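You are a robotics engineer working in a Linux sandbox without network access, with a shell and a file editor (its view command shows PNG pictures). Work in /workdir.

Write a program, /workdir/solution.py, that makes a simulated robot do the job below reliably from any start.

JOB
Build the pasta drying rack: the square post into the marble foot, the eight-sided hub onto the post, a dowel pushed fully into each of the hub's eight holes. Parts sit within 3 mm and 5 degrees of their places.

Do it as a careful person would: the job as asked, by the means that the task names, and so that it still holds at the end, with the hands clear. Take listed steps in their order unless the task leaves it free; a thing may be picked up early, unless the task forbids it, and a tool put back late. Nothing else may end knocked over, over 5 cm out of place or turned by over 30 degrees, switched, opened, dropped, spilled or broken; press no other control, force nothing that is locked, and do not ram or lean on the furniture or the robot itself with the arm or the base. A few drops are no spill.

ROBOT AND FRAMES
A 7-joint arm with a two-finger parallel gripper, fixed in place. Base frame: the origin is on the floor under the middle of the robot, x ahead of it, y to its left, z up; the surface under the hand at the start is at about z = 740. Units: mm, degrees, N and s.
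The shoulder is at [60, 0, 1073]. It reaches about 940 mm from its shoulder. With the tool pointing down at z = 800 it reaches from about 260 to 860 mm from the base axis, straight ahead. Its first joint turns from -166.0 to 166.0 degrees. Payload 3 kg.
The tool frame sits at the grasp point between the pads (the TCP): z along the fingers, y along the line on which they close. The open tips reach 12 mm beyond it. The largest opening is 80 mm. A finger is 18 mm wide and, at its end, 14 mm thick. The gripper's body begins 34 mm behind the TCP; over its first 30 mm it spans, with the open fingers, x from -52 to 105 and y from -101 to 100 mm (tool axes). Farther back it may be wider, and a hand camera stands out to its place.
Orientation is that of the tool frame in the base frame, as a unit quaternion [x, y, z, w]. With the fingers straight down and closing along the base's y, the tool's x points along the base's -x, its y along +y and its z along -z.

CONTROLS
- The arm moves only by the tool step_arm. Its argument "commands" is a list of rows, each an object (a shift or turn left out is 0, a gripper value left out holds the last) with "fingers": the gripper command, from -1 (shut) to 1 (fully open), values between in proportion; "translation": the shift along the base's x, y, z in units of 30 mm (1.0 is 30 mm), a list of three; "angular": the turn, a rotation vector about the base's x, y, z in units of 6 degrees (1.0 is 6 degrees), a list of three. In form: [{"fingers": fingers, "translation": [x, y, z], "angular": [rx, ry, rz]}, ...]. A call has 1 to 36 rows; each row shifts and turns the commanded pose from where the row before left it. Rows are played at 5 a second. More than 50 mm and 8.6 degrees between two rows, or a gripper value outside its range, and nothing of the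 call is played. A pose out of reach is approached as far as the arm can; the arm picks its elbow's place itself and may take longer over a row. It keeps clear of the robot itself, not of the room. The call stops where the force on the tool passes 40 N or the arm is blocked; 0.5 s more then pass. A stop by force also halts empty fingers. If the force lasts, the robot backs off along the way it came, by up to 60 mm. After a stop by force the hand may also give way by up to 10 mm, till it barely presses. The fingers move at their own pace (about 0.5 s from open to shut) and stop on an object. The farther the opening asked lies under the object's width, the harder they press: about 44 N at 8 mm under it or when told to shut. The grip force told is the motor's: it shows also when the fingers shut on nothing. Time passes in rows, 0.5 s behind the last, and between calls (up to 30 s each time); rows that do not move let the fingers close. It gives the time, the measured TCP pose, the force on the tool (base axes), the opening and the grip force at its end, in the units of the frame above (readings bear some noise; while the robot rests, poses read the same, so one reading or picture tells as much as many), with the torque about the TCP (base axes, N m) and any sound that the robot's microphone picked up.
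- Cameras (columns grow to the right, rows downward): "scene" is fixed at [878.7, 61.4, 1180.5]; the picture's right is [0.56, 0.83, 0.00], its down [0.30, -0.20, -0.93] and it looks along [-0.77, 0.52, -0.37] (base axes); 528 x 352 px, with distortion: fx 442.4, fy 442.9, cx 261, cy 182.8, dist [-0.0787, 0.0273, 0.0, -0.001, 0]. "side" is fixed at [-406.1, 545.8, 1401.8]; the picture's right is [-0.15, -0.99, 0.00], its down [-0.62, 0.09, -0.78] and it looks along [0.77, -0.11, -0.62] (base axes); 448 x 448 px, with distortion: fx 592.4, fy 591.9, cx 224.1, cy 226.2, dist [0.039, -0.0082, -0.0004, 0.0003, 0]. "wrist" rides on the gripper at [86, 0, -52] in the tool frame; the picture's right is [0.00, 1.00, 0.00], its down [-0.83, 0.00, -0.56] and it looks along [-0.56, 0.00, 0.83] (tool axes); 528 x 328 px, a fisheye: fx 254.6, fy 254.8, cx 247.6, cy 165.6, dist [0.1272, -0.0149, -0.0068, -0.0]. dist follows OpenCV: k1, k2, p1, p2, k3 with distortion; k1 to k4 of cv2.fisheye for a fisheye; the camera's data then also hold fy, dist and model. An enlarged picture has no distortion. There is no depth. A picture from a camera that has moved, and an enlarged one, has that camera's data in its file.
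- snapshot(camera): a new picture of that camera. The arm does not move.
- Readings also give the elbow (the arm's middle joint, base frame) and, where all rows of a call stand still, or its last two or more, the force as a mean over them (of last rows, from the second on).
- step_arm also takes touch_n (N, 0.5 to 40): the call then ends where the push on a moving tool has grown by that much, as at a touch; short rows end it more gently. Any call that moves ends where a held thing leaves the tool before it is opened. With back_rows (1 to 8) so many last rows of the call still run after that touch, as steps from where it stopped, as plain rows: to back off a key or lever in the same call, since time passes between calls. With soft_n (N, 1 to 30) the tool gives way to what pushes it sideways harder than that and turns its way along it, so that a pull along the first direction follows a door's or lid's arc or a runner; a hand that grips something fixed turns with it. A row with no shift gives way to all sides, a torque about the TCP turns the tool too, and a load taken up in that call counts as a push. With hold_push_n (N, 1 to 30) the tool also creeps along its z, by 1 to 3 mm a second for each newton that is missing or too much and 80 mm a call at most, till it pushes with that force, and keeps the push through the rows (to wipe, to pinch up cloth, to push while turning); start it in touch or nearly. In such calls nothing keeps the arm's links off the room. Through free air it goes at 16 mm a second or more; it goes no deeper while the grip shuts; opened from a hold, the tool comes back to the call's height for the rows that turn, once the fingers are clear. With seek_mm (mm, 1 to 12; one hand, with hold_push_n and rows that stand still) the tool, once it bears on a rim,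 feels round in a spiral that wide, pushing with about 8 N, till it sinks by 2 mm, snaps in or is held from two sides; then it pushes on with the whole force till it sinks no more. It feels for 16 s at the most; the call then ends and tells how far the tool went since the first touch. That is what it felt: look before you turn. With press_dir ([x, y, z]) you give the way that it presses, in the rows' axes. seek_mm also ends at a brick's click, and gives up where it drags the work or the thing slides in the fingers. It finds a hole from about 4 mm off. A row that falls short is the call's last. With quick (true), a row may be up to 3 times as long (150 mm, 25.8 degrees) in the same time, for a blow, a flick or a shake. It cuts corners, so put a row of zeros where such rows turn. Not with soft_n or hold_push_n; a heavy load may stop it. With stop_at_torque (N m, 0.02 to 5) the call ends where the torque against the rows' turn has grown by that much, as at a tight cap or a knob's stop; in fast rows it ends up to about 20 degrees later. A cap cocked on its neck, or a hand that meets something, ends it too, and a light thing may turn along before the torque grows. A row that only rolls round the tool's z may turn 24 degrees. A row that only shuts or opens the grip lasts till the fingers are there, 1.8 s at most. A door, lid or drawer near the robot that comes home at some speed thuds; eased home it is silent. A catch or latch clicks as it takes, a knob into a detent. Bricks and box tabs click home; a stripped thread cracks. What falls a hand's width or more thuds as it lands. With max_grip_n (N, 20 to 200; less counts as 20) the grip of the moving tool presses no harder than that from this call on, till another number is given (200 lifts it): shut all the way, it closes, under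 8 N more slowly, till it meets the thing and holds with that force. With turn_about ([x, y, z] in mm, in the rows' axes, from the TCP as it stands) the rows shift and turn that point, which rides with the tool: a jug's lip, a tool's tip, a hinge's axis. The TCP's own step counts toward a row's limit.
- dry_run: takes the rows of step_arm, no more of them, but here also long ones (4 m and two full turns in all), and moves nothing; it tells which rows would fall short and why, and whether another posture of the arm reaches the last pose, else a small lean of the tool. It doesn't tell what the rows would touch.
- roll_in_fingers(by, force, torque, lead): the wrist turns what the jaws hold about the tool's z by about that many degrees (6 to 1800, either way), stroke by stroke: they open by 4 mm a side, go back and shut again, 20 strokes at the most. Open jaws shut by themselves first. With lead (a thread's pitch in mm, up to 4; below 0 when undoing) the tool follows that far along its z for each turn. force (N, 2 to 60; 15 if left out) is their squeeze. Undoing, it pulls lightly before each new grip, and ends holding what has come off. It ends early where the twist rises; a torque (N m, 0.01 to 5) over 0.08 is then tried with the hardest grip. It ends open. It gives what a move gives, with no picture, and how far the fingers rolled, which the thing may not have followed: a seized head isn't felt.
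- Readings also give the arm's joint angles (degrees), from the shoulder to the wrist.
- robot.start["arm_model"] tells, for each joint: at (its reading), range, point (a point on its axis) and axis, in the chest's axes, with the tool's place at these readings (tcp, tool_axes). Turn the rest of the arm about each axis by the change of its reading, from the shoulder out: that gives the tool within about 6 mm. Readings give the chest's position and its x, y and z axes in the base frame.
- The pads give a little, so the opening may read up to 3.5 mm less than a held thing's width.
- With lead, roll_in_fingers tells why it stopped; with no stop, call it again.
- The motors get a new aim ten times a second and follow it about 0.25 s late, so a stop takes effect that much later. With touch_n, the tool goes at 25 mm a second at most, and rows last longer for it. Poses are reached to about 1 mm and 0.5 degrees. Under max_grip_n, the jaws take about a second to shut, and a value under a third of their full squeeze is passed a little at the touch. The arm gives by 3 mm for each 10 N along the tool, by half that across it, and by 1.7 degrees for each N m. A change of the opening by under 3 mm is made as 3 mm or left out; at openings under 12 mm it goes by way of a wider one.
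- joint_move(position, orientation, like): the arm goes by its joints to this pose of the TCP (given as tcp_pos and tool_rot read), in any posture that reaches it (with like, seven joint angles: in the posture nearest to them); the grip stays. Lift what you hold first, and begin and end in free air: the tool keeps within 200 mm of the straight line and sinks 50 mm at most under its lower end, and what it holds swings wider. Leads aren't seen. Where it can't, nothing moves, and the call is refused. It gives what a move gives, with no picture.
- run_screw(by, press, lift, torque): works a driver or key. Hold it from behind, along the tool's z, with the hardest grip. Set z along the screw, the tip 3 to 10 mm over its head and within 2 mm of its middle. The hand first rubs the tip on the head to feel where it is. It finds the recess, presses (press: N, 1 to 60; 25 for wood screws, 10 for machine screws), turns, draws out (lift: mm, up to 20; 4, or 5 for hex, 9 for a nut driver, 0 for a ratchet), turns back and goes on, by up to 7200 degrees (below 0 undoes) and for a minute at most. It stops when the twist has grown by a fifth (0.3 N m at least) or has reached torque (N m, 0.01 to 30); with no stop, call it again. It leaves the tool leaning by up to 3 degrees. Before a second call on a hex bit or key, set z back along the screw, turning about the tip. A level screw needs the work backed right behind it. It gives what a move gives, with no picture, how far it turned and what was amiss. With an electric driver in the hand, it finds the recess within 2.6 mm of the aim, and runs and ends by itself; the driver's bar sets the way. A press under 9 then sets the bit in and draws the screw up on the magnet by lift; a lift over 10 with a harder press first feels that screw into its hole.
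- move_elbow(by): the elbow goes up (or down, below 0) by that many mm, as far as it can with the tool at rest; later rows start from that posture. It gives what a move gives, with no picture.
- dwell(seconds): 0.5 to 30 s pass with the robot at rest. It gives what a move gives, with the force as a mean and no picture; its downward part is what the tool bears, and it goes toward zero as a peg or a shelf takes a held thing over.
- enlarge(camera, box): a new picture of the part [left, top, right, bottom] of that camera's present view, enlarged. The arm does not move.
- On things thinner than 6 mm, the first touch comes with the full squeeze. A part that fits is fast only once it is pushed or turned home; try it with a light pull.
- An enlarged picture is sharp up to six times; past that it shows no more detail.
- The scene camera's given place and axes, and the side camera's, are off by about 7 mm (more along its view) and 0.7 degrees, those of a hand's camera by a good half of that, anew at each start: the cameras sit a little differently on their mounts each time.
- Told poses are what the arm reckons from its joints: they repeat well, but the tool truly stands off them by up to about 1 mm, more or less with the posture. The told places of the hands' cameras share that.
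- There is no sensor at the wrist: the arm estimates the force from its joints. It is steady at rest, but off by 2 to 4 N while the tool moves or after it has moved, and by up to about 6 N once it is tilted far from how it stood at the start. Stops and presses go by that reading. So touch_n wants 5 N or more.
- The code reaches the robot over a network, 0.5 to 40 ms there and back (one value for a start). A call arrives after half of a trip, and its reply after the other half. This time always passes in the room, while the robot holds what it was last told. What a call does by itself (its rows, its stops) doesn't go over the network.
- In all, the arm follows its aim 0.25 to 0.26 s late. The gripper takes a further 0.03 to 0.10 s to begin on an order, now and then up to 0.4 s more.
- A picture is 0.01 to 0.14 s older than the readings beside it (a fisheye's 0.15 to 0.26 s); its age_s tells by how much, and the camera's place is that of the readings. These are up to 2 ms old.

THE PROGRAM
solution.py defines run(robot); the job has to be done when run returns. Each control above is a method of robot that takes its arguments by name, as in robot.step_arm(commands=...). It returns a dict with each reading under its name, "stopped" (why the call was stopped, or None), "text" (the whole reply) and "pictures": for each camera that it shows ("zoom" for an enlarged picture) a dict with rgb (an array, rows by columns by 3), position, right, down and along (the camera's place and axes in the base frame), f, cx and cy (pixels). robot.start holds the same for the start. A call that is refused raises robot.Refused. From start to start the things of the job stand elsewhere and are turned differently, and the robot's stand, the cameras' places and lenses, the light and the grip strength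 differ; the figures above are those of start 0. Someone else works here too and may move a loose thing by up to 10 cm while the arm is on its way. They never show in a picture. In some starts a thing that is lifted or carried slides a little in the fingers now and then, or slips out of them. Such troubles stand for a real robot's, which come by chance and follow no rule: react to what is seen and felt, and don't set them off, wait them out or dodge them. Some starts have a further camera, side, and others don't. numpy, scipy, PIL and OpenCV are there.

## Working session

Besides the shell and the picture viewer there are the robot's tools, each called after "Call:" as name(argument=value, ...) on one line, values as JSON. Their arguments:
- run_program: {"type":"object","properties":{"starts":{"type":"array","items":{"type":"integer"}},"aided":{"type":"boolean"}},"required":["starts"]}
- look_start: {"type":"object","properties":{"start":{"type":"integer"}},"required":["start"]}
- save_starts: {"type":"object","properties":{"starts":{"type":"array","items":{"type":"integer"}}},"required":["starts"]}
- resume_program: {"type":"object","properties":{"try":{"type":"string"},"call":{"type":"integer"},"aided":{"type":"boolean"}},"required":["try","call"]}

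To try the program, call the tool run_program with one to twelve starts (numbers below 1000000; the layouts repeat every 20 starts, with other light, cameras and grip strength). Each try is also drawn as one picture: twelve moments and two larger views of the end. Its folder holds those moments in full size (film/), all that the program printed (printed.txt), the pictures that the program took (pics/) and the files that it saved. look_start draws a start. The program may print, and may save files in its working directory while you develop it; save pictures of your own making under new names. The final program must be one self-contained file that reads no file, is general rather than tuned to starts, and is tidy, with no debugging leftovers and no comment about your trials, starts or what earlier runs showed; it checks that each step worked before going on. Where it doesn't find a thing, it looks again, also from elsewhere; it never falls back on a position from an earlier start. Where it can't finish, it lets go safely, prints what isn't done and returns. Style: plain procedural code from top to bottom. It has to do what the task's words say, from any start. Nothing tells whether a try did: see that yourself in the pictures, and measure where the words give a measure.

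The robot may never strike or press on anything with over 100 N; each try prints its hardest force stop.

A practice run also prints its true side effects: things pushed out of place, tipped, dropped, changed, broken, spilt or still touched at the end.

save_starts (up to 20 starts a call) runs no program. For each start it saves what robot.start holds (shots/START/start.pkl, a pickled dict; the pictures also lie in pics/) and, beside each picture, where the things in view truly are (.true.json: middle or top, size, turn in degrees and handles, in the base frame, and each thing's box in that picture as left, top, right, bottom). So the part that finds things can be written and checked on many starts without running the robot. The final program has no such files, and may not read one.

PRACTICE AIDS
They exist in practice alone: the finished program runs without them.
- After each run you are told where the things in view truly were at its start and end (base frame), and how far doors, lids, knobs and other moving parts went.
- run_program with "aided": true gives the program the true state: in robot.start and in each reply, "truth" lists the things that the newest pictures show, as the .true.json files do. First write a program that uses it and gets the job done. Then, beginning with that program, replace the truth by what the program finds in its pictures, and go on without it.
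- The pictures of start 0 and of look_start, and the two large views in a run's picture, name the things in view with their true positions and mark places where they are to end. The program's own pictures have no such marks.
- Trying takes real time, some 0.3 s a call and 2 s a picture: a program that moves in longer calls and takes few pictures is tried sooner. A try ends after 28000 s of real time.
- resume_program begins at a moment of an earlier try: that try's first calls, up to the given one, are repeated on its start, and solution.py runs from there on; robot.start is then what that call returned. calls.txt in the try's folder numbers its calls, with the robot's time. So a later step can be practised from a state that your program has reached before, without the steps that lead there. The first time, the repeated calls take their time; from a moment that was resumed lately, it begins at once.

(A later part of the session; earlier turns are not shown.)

```bash
cd /workdir; cat src/40_find.py src/45_grip.py
```

```text
# ---------------------------------------------------------------- finding and measuring

def fit_bar(views, part, T, shift_sd, turn_sd, slides, pivot=(0, 0, 0)):
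    """Fits a post or dowel. Gives its pose, the share of its edges seen, and whether an end was made out.

    Only by an end that was made out is it slid along its length, and only within the range of slides.
    """
    fixed = np.broadcast_to(shift_sd, 3) * [1, 1, 0.005]
    T, _ = fit(views, part.edges, T, fixed, turn_sd, (3.0, 3.0, 2.0, 1.0), pivot)
    slid = slide_to_ends(views, part, T, np.arange(slides[0], slides[1] + 0.1, 1.0))
    slid, quality = fit(views, part.edges, slid, shift_sd, turn_sd, (1.5, 1.0, 0.7, 0.5), pivot)
    if max(agreement([view], end_edges(part.edges), slid, 0.6, 10) for view in views) > 0.45:
        return slid, quality, True
    return *fit(views, part.edges, T, fixed, turn_sd, (0.7, 0.5), pivot), False


def fit_lying_bar(view, part, guess, slack):
    """Like fit_bar, for a bar that lies within slack (mm) of the guess. Only smooth wood counts."""
    guesses = [turned(guess, Z * angle, guess[:3, 3]) for angle in 0.8 * np.arange(4 - slack, slack - 3)]
    T = best_shift(view, part.edges, guesses, np.arange(-slack, slack + 0.1)[:, None] * level(guess[:3, 1]), 1.0)
    T, quality, end_seen = fit_bar([view], part, T, part.shift_sd, part.turn_sd, (-24, 24))
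    return T, quality * (roughness(view, part, T) < 0.2), end_seen


def locate(view, part, guess, slack):
    """The part's pose, within slack (mm) of the guess, or None if the picture doesn't show it there."""
    if view is None:
        return None
    if part is POST or part is DOWEL:
        T, quality, end_seen = fit_lying_bar(view, part, guess, slack)
        quality *= end_seen
    else:
        guesses = [turned(guess, Z * angle, guess[:3, 3]) for angle in (0, -2, 2)]
        T = best_shift(view, part.edges, guesses, level_grid(slack, 1.5), 1.5)
        T, quality = fit([view], part.edges, T, part.shift_sd, part.turn_sd)
    return T if quality > part.least else None


def view_of(arm, part, T, border):
    return close_view(arm, beads_at(part, T)[:, :3], part.beads[:, 3].min() + border)


def measure(arm, part, guess, behind=()):
    """Measures a part that should be in view at the guessed pose, maybe partly behind other things."""
    T = locate(screened(view_of(arm, part, guess, 20), beads_of(behind)), part, guess, 12)
    if T is None:
        raise Trouble(f"the {part.name} isn't where it was")
    return T


def along_ray(first, second, part, T, spot, pitches):
    """Settles what a first view of a bar leaves open, its distance and its pitch, by a second view."""
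    ray = unit(spot - first.camera[:3, 3])
    guesses = [turned(T, unit(np.cross(ray, T[:3, 2])) * pitch, spot) for pitch in pitches]
    return best_shift(second, part.edges, guesses, np.arange(-21, 21.1, 1.5)[:, None] * ray, 1.0)


def lookouts(arm, scene, spot, floor):
    """Takes the hand to one high place after another, first over the spot, and yields where it looks."""
    side = azimuth(spot - arm.points[0])
    reach = np.clip(np.linalg.norm((spot - arm.points[0])[:2]), 480, 740)
    height = max(scene.table + FREE_HEIGHT + 100 - floor, 440)
    for swing, nearer in ((0, 0), (-18, 0), (18, 0), (0, 170), (-34, 60), (34, 60)):
        middle = np.r_[arm.points[0, :2], floor] + heading(side + swing) * (reach - nearer)
        choices = [looking_at(arm, middle, hanging(side + swing + camera_side, tilt), height, 10)
                   for camera_side, tilt in ((0, -25), (-30, -25), (0, -35), (0, -45), (-90, -25), (180, -15))]
        if visit(arm, scene, choices):
            yield middle


def likely_poses(view, part, middle, floor, last_seen, found):
    """Yields where a part may be: what looks like it, where it was, and for a dowel close beside those found."""
    if part is POST:
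        yield from find_bars(view, middle, 450, floor + POST_HALF, POST_LENGTH, POST.width, 5)
    elif part is DOWEL:
        yield from find_bars(view, middle, 450, floor + DOWEL_ON_REST, DOWEL_LENGTH, DOWEL.width, 16)
    else:
        yield from find_blocks(view, part, middle, 450, floor)
    yield from (T for T in last_seen if T is not None)
    yield from (T @ pose(Y * side) for T in found for side in (16, -16))


def search(arm, scene, part, spot, floor, count=1, last_seen=()):
    """Looks for so many parts of a kind on a level floor, near the spot first. Gives the poses of those found."""
    def worth_a_look(T):
        all_points = part.edges(place(inverse(T), view.camera[:3, 3]))[0]
        return (all(ends_apart(T, other) > 10 for other in found)
                and 2 * len(expected_edges(view, part.edges, T)[0]) > len(all_points))

    found = []
    for middle in lookouts(arm, scene, spot, floor):
        view = wide_view(arm)
        for guess in filter(worth_a_look, likely_poses(view, part, middle, floor, last_seen, found)):
            T = locate(view_of(arm, part, guess, 30), part, guess, 9)
            if T is not None and part is DOWEL:
                ray = T[:3, 3] - view.camera[:3, 3]
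                T = shifted(T, ray * (guess[2, 3] - T[2, 3]) / ray[2])
            if T is not None and worth_a_look(T):
                found.append(T)
            if len(found) == count:
                return found
    return found


def search_fallen_post(arm, scene, spot):
    """Like search, but from several places at once, for a post that may have come to lie on other things."""
    views, fits = [wide_view(arm) for _ in lookouts(arm, scene, spot, scene.table)], []
    for first, height in product(views, (25, 55)):
        for T in find_bars(first, spot, 450, scene.table + height, POST_LENGTH, POST.width, 2):
            across = np.cross(T[:3, 2], (T - first.camera)[:3, 3])
            second = max(views, key=lambda view: abs(across @ (view.camera - first.camera)[:3, 3]))
            T = along_ray(first, second, POST, T, T[:3, 3], range(-21, 22, 3))
            fits.append(fit_bar(views, POST, T, 6, (3, 4, 6), (-50, 50)))
    return [T for T, quality, end_seen in sorted(fits, key=lambda result: -result[1]) if quality > 0.6 and end_seen][:1]


def find(arm, scene, part, spot, last_seen=None):
    found = search_fallen_post(arm, scene, spot) if part is POST and scene.tried else []
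    found = found or search(arm, scene, part, spot, scene.table, 1, [last_seen])
    if not found:
        raise Trouble(f"the {part.name} is nowhere to be seen")
    return found[0]


def solve_mount(views, foot):
    """The mount's error and the foot's pose that best explain all views, and the worst view's misfit (mm)."""
    error = inverse(views[0].told) @ views[0].camera
    x = np.r_[error[:3, 3], rotvec(error[:3, :3]), foot[:3, 3], azimuth(foot[:3, 0]), np.zeros(3 * len(views))]
    matches = [match_edges(view, foot_edges, view.foot, 0.5) for view in views]
    local = [place(inverse(m.view.foot), m.points[m.found]) for m in matches]

    def misses(x):
        parts = [x[:3] / [4, 4, 8], x[3:6] / 0.6, [(x[8] - TABLE) / 3], x[10:] / 0.15]
        for k, (m, points) in enumerate(zip(matches, local)):
            m.view.camera = m.view.told @ pose(x[:3], turn(x[3:6]))
            pixels = project(m.view, place(upright(x[6:9] + x[10 + 3 * k:13 + 3 * k], x[9]), points))
            parts.append(np.arcsinh(((pixels - m.pixels[m.found]) * m.normals[m.found]).sum(1)))
        return np.concatenate(parts)

    x = least_squares(misses, x, max_nfev=40).x
    return pose(x[:3], turn(x[3:6])), upright(x[6:9], x[9]), np.linalg.norm(x[10:].reshape(-1, 3), axis=1).max()


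def calibrate(arm, scene):
    """Learns how the hand camera sits on its mount, by looking at the foot from several sides."""
    inward = azimuth(toward_robot(arm, scene.foot))
    views = []
    for side, tilt, roll, distance, raised in ((180, -20, 0, 300, 12), (180, -20, 0, 170, 0), (120, -5, 0, 175, -8),
                                               (60, -15, -15, 170, 10), (0, 22, 0, 200, 0), (-50, 0, 15, 170, 10),
                                               (0, 0, 0, 180, 0), (0, 0, 0, 330, 0)):
        T = looking_at(arm, place(scene.foot, Z * 50), hanging(inward + side, tilt, roll), distance, raised)
        if visit(arm, scene, [T]):
            view = view_of(arm, FOOT, scene.foot, 15)
            view.foot = locate(view, FOOT, scene.foot, 15)
            if view.foot is not None:
                views.append(view)
                scene.foot = view.foot
    if len(views) < 5:
        raise Trouble("the foot can't be seen from enough sides")
    mount_error, foot, misfit = solve_mount(views, scene.foot)
    if misfit > 2.0:
        raise Trouble("the views of the foot don't agree")
    arm.mount_error, arm.calibrated, scene.foot, scene.table = mount_error, True, foot, foot[2, 3]


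# ---------------------------------------------------------------- gripping

HOVER = 36.0


def bar_in_hand(pitch, offset, depth):
    """A bar between the pads, so deep beyond the TCP, with its z pitched from the tool's x toward the tool's z."""
    along = turn(-Y * pitch) @ X
    return pose(Z * depth + along * offset, axes(along, -Z))


def bar_grip(arm, bar, sign, lean, held):
    """A grip on a lying bar, with the hand leaning toward the robot, and the low way to it from that side."""
    inward = level(np.cross(bar[:3, 2], Z))
    inward *= 1 if inward @ toward_robot(arm, bar) > 0 else -1
    grip = pose(bar[:3, 3], axes(sign * bar[:3, 2], Z + inward * np.tan(np.radians(lean)))) @ inverse(held)
    path = [shifted(backed(grip, HOVER), inward * 80 + Z * 35), backed(grip, HOVER), grip]
    return SimpleNamespace(bar=bar, held=held, grip=grip, inward=inward, path=path, joints=None)


def can_follow(arm, scene, part, plan):
    """Whether the arm can get to a grip on a bar. Notes the posture for it in the plan."""
    plan.joints, plan.merit = best_posture(arm, scene, plan.path, part.opening, but=plan.bar)
    return plan.joints is not None and way_up(
        arm, scene, plan.path[0], plan.joints, part.opening, None, plan.inward)[2] > 4


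def close_in(arm, scene, part, plan):
    """Brings the hand over a bar, and measures the bar from two places on the way."""
    set_fingers(arm, part.opening)
    travel(arm, scene, plan.path[0], plan.joints, plan.inward)
    first = view_of(arm, part, plan.bar, 20)
    T, quality, end_seen = fit_lying_bar(first, part, plan.bar, 9)
    if quality < part.least:
        T, quality, end_seen = fit_lying_bar(first, part, plan.bar, 24)
    if quality > 0.4:
        move(arm, plan.path[1], 5, touch_n=9)
        second = view_of(arm, part, T, 16)
        T = along_ray(first, second, part, T, T[:3, 3], sorted(range(-21, 22, 3), key=abs))
        T, quality, end_seen = fit_bar([first, second], part, T, 4, (3, 3, part.turn_sd[2]), (-24, 24))
    if quality < part.least or not end_seen:
        raise Trouble(f"the {part.name} isn't where it was")
    return T


def grasp(arm, part, grip, held):
    """Goes down onto a part, shuts the fingers and checks the grip. held is its pose in the tool frame."""
    move(arm, backed(grip, HOVER), 12)
    steer(arm, [backed(grip, HOVER - 3), backed(grip, HOVER - 6)])
    touched = glide(arm, arm.aim @ pose(Z * (HOVER - 6)), 4, touch_n=8)
    if touched and apart(arm.tcp, grip) > 4:
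        move(arm, backed(arm.aim, HOVER), 8)
        raise Trouble(f"the hand met something on its way to the {part.name}")
    set_fingers(arm, 0)
    if not -2.5 < arm.opening - part.width < 1.2:
        set_fingers(arm, part.opening)
        move(arm, backed(arm.aim, HOVER), 8)
        raise Trouble(f"the fingers didn't get hold of the {part.name}")
    miss = inverse(arm.tcp) @ grip
    held = pose(miss[:3, 3] * [1, 0, 1], turn(rotvec(miss[:3, :3]) * Y)) @ held
    arm.load = SimpleNamespace(part=part, held=held, roll=0.0, taken_at=arm.tcp, failures=0)


def load_views(arm, groups, border):
    """An enlarged picture of each group of points on what the hand holds."""
    views = [close_view(arm, place(arm.tcp @ arm.load.held, points), border) for points in groups]
    views = [from_hand(arm, view, arm.tcp) for view in views if view is not None]
    if not views:
        raise Trouble(f"the {arm.load.part.name} can't be seen in the hand")
    for view in views:
        view.beads = view.beads[:0]
    return views


def update_load(arm, T, quality):
    if quality < 0.5:
        raise Trouble(f"the {arm.load.part.name} can't be made out in the hand")
    arm.load.held = inverse(arm.tcp) @ T


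def look_at_held_bar(arm):
    """Measures how a bar lies between the pads, which leave it free to slide and swing in their plane."""
    part = arm.load.part
    for _ in range(3):
        before, gripped = arm.tcp @ arm.load.held, Z * inverse(arm.load.held)[2, 3]
        views = load_views(arm, [np.linspace(gripped, end[:3], 12) for end in part.beads[[0, -1]]], part.width / 2 + 6)
        fits = []
        for swing in (0, 3, -3, 6, -6, 10, -10):
            T = turned(before, arm.tcp[:3, 1] * swing, place(before, gripped))
            fits.append(fit_bar(views, part, T, (4, 0.5, 4), (0.5, 4, part.turn_sd[2]), (-15, 15), gripped))
            if fits[-1][1] > 0.88:
                break
        T, quality, _ = max(fits, key=lambda result: result[1] + 0.05 * result[2])
        update_load(arm, T, quality)
        if angle_between(before[:3, 2], T[:3, 2]) < 2.5:
            break


def seat(arm, home, depth, look):
    """Lowers the held part into a square fit of this depth and presses it home. Tells whether it went in.

    Where the part meets the rim, it is twisted under a light push till it sinks. If it doesn't, it is lifted,
    measured again by look, and tried a little to the side.
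    """
    def hand_at(gap, twist=0.0):
        aimed = turned(shifted(home, home[:3, :3] @ offset + Z * (depth + gap)), Z * twist, home[:3, 3])
        return aimed @ inverse(arm.load.held)

    def sunk():
        return depth - (arm.tcp @ arm.load.held - home)[2, 3]

    twists = np.copysign(1.5, arm.load.roll) * np.r_[-1, -2, -1:max(2, abs(arm.load.roll) / 1.5) + 1]
    for offset in sorted(level_grid(5, 2.5), key=np.linalg.norm)[:13]:
        look(arm)
        move(arm, hand_at(13), 5)
        steer(arm, [hand_at(10), hand_at(7), hand_at(4)])
        free = arm.force[2]
        glide(arm, shifted(arm.aim, -Z * (depth + 6)), 2.5, touch_n=12)
        entered = min(sunk(), 3) + 4
        for twist in twists:
            if sunk() < entered:
                press_down(arm, free + 8, 3, hand_at(0, twist))
        if sunk() >= entered:
            press_down(arm, free + 15, 20)
            if sunk() > 0.6 * depth:
                ease_off(arm, free)
                return True
        glide(arm, shifted(arm.aim, Z * (sunk() + 16)), 3)
    return False


def put_back(arm, scene):
    """Lays what the hand holds down where it was taken from."""
    spot, part = arm.load.taken_at, arm.load.part
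    joints, _ = best_posture(arm, scene, [shifted(spot, Z * 40)], arm.opening)
    if joints is None:
        raise Trouble("there is no way back")
    travel(arm, scene, shifted(spot, Z * 40), joints)
    glide(arm, spot, 3, touch_n=6)
    set_fingers(arm, part.opening)
    move(arm, backed(arm.aim, HOVER), 10)
```

```bash
cd /workdir; cat src/50_post.py src/60_hub.py
```

```text
# ---------------------------------------------------------------- the post

def plan_standing(arm, scene, held):
    """The best quarter turn for standing up the post so held, with the posture for it; None if there is none."""
    best, best_merit = None, -np.inf
    for quarter in range(4):
        low = in_socket(scene.foot, quarter) @ inverse(held)
        facing_out = -level(low[:3, 2]) @ toward_robot(arm, low)
        if facing_out > -0.35:
            path = [shifted(low, Z * (SOCKET_DEPTH + 60)), low, backed(low, 70)]
            joints, merit = best_posture(arm, scene, path, 50, but=scene.post)
            if merit + 15 * facing_out > best_merit:
                best, best_merit = (quarter, joints), merit + 15 * facing_out
    return best


def plan_post_grip(arm, scene):
    """The best grip on the lying post from which it can be stood up, and in which it doesn't blind the camera.

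    Fingers that slant toward the end that will go down keep the wrist high at the foot. A leaning hand reaches
    farther; the post then rolls toward the pads as they shut, though maybe not all the way. The room round the
    foot is meant for the rack and so is free: the hand keeps abreast of the foot if it can.
    """
    beads, plans, standing = obstacles(scene, scene.post), [], {}
    for sign, slant, offset, lean in product((1, -1), (20, 10, 0), range(0, 91, 15), range(0, 28, 3)):
        for depth in (6, 9, 12, 15):
            plan = bar_grip(arm, scene.post, sign, lean, bar_in_hand(180 - slant, offset, depth))
            stretch = stretch_left(arm, plan.grip)
            if stretch < -5 or distance_to_segment(arm.mount[:3, 3], *ends(plan.held, POST_LENGTH)) < 38:
                break
            gap = hand_clearance(plan.grip, POST.opening, None, beads, scene.table) if stretch > 1 else 0
            if gap > 0:
                astray = abs((backed(plan.grip, 120) - scene.foot)[:3, 3] @ scene.post[:3, 2])
                merit = (2 * min(gap, 6) + 0.7 * min(stretch, 15) + 0.8 * min(lean, 9) + 0.2 * slant - 0.07 * offset
                         - 0.06 * depth ** 2 - 0.003 * max(astray - 40, 0) ** 2
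                         - 15 * sum(apart(plan.grip, T) < 12 for T in scene.tried))
                plans.append((merit, (slant, offset), plan))
            if gap > 6:
                break
    best, best_merit = None, -np.inf
    for merit, kind, plan in sorted(plans, key=lambda item: -item[0]):
        if merit > best_merit:
            if kind not in standing:
                standing[kind] = plan_standing(arm, scene, plan.held)
            if standing[kind] and can_follow(arm, scene, POST, plan):
                merit -= 0.2 * abs(plan.joints[2])
                best, best_merit = (plan, merit) if merit > best_merit else (best, best_merit)
    if best is None:
        raise Trouble("the post lies where the hand can't grip it")
    return best


def pick_post(arm, scene):
    for _ in range(3):
        plan = plan_post_grip(arm, scene)
        scene.post = close_in(arm, scene, POST, plan)
        if ends_apart(scene.post, plan.bar, POST_LENGTH) < 6:
            break
    scene.tried.append(plan.grip)
    grasp(arm, POST, scene.post @ inverse(plan.bar) @ plan.grip, plan.held)
    arm.load.roll = azimuth(Z @ (plan.grip @ plan.held)[:3, :3])
    scene.post = None
    move(arm, shifted(arm.aim, Z * 40), 5, touch_n=12)
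    look_at_held_bar(arm)
    rise(arm, scene, plan.inward)


def look_at_socket(arm, scene, above, joints):
    """Measures the foot with the hand turned as it will be for the post, but off to the side nearer the robot."""
    def shown(T):
        points = expected_edges(from_hand(arm, arm.lens, T), foot_edges, scene.foot)[0]
        return ((points[:, 2] > scene.foot[2, 3] + COLLAR_TOP - 5).sum() - 0.1 * apart(T, above)
                - 0.5 * max(distance_out(arm, T) - distance_out(arm, above) + 60, 0))

    back = -level(above[:3, 2])
    choices = [shifted(above, back * behind + np.cross(Z, back) * side)
               for side, behind in product((110, -110, 150, -150), (70, 110, 150))]
    for T in sorted(choices, key=lambda T: -shown(T)):
        gap, there = rehearse(arm, scene, straight(above, T), joints, arm.opening, arm.load)
        if gap > 10 and way_up(arm, scene, T, there, arm.opening, arm.load)[2] > 5:
            travel(arm, scene, T, there)
            scene.foot = measure(arm, FOOT, scene.foot)
            return
    raise Trouble("there is no room to look at the foot")


def pull_nearer(arm, scene):
    """Drags the foot by the held post to where all holes can be reached, best toward where it first stood."""
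    def gap(shift):
        return (distance_to_segment(beads[:, :2], foot[:2, 3], foot[:2, 3] + shift[:2]) - beads[:, 3]).min()

    def cost(shift):
        goal = shifted(foot, shift)
        return np.linalg.norm(shift) + apart(goal, scene.first_foot) + 4 * max(distance_out(arm, goal) - 720, 0)

    foot, start, beads = scene.foot, arm.tcp, obstacles(scene, scene.foot)
    for shift in sorted(level_grid(120, 6), key=cost):
        path = straight(arm.aim, shifted(arm.aim, shift))
        if (distance_out(arm, shifted(foot, shift)) < FOOT_REACH and gap(shift) >= min(gap(0 * X), FOOT_RADIUS + 15)
                and rehearse(arm, scene, path + [backed(path[-1], 70)], arm.joints, 50, None, foot)[0] > 0):
            glide(arm, path[-1], 4, touch_n=15)
            scene.foot = shifted(foot, difference(start, arm.tcp)[0] * [1, 1, 0])
            return


def stand_post(arm, scene):
    """Sets the held post into the foot."""
    plan = plan_standing(arm, scene, arm.load.held)
    if plan is None:
        raise Trouble("the post can't be stood up from this grip")
    quarter, joints = plan

    def hand_at(gap):
        return shifted(in_socket(scene.foot, quarter), Z * (SOCKET_DEPTH + gap)) @ inverse(arm.load.held)

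    look_at_socket(arm, scene, hand_at(60), joints)
    move(arm, hand_at(60), 20)
    move(arm, hand_at(25), 10)
    if not seat(arm, in_socket(scene.foot, quarter), SOCKET_DEPTH, look_at_held_bar):
        move(arm, shifted(arm.aim, Z * 50), 10)
        raise Trouble("the post didn't go into the foot")
    if distance_out(arm, scene.foot) > FOOT_REACH:
        pull_nearer(arm, scene)
    set_fingers(arm, 50)
    scene.post, scene.post_stands = in_socket(scene.foot, quarter), True
    move(arm, backed(arm.aim, 70), 10)
    scene.foot = measure(arm, STAND, scene.foot)
    scene.post = in_socket(scene.foot)


# ---------------------------------------------------------------- the hub

KNOB_GRIP = Z * 69.0


def look_at_held_hub(arm):
    """Measures how the hub hangs between the pads. Gives the picture."""
    view = load_views(arm, [HUB.beads[:, :3]], 16)[0]
    T = arm.tcp @ arm.load.held
    swings = [turned(T, arm.tcp[:3, 1] * angle, arm.tcp[:3, 3]) for angle in (0, -3, 3, -6, 6, -9, 9)]
    T = best_shift(view, hub_edges, swings, level_grid(6, 1.5) @ arm.tcp[:3, [0, 2, 1]].T, 1.0)
    update_load(arm, *fit([view], hub_edges, T, 3, 3, (2.0, 1.2, 0.7, 0.5, 0.3), KNOB_GRIP))
    return view


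def collar_score(view, hub):
    points, _, normals = expected_edges(view, collar_edges, hub)
    return edge_scores(view, edge_field(view, hub, 1.0), points, normals, level_grid(1.5, 0.5)).max()


def pick_hub(arm, scene):
    """Takes the hub by its knob, with the camera low enough to see which way the square collar is turned."""
    inward = azimuth(toward_robot(arm, scene.hub))
    set_fingers(arm, HUB.opening)
    for tilt, side in product((18, 8), (0, 30, -30, 60, -60, 90, -90, 135, -135, 180)):
        grip = pose(place(scene.hub, KNOB_GRIP), hanging(inward + side, tilt))
        merit = best_posture(arm, scene, [backed(grip, 80), grip], HUB.opening, but=scene.hub)[1]
        if merit > 18 and visit(arm, scene, [backed(grip, 80)]):
            break
    else:
        raise Trouble("the hub stands where the hand can't grip it")
    hub = scene.hub = measure(arm, HUB, scene.hub)
    grip = pose(place(hub, KNOB_GRIP), grip[:3, :3])
    grasp(arm, HUB, grip, inverse(grip) @ hub)
    scene.hub = None
    move(arm, shifted(arm.aim, Z * 70), 10)
    view = look_at_held_hub(arm)
    arm.load.held = max((arm.load.held @ upright((0, 0, 0), yaw) for yaw in (0, 45)),
                        key=lambda held: collar_score(view, arm.tcp @ held))


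def look_at_post_top(arm, scene, above, joints):
    """Measures the standing post past the held hub, from either side."""
    top, views = ends(scene.post, POST_LENGTH)[0], []
    for side in (75, -75):
        T = shifted(above, level(above[:3, 1]) * side)
        gap, there = rehearse(arm, scene, straight(above, T), joints, arm.opening, arm.load)
        if gap > 5:
            travel(arm, scene, T, there)
            views.append(close_view(arm, np.array([top, top - Z * 60]), 28))
    if not views or any(view is None for view in views):
        raise Trouble("there is no room to look at the post")
    T = best_shift(views[0], post_edges, [scene.post], level_grid(9, 1.5), 1.0)
    T = along_ray(views[0], views[-1], POST, T, top, (0,)) if len(views) > 1 else T
    T, quality = fit(views, post_edges, T, 3, (1, 1, 0.5), pivot=-Z * POST_LENGTH / 2)
    if quality < 0.6:
        raise Trouble("the post isn't where it was")
    scene.post = T


def mount_hub(arm, scene):
    """Sets the held hub onto the post and presses both home."""
    def hand_at(quarter, gap):
        return shifted(on_post(scene.post, quarter), Z * (HUB_SOCKET + gap)) @ inverse(arm.load.held)

    plans = [best_posture(arm, scene, [hand_at(k, 40), hand_at(k, -HUB_SOCKET)], HUB.opening) for k in range(4)]
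    quarter = max(range(4), key=lambda k: plans[k][1] - 8 * hand_at(k, 0)[:3, 2] @ toward_robot(arm, scene.post))
    if plans[quarter][0] is None:
        raise Trouble("the hub can't be taken to the post in this grip")
    look_at_post_top(arm, scene, hand_at(quarter, 30), plans[quarter][0])
    move(arm, hand_at(quarter, 30), 15)
    if not seat(arm, on_post(scene.post, quarter), HUB_SOCKET, look_at_held_hub):
        move(arm, shifted(arm.aim, Z * 25), 5)
        arm.load.held = arm.load.held @ upright((0, 0, 0), 45)
        raise Trouble("the hub didn't go onto the post")
    scene.hub, scene.hub_on = arm.tcp @ arm.load.held, True
    set_fingers(arm, HUB.opening)
    move(arm, backed(arm.aim, 80), 10)
    scene.hub = measure(arm, HUB, scene.hub)
    if abs(scene.hub[2, 3] - scene.table - HUB_ON_POST) > 2.5:
        press_hub(arm, scene)


def press_hub(arm, scene):
    """Takes the hub by its knob again, from just above it, and presses harder."""
    grip = pose(place(scene.hub, KNOB_GRIP), arm.aim[:3, :3])
    grasp(arm, HUB, grip, inverse(grip) @ scene.hub)
    free = arm.force[2]
    press_down(arm, 30, 20)
    ease_off(arm, free)
    set_fingers(arm, HUB.opening)
    move(arm, backed(arm.aim, 80), 10)
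    scene.hub = measure(arm, HUB, scene.hub)
    if scene.hub[2, 3] - scene.table - HUB_ON_POST > 3.5:
        print("The hub or the post stays a little high.")
```

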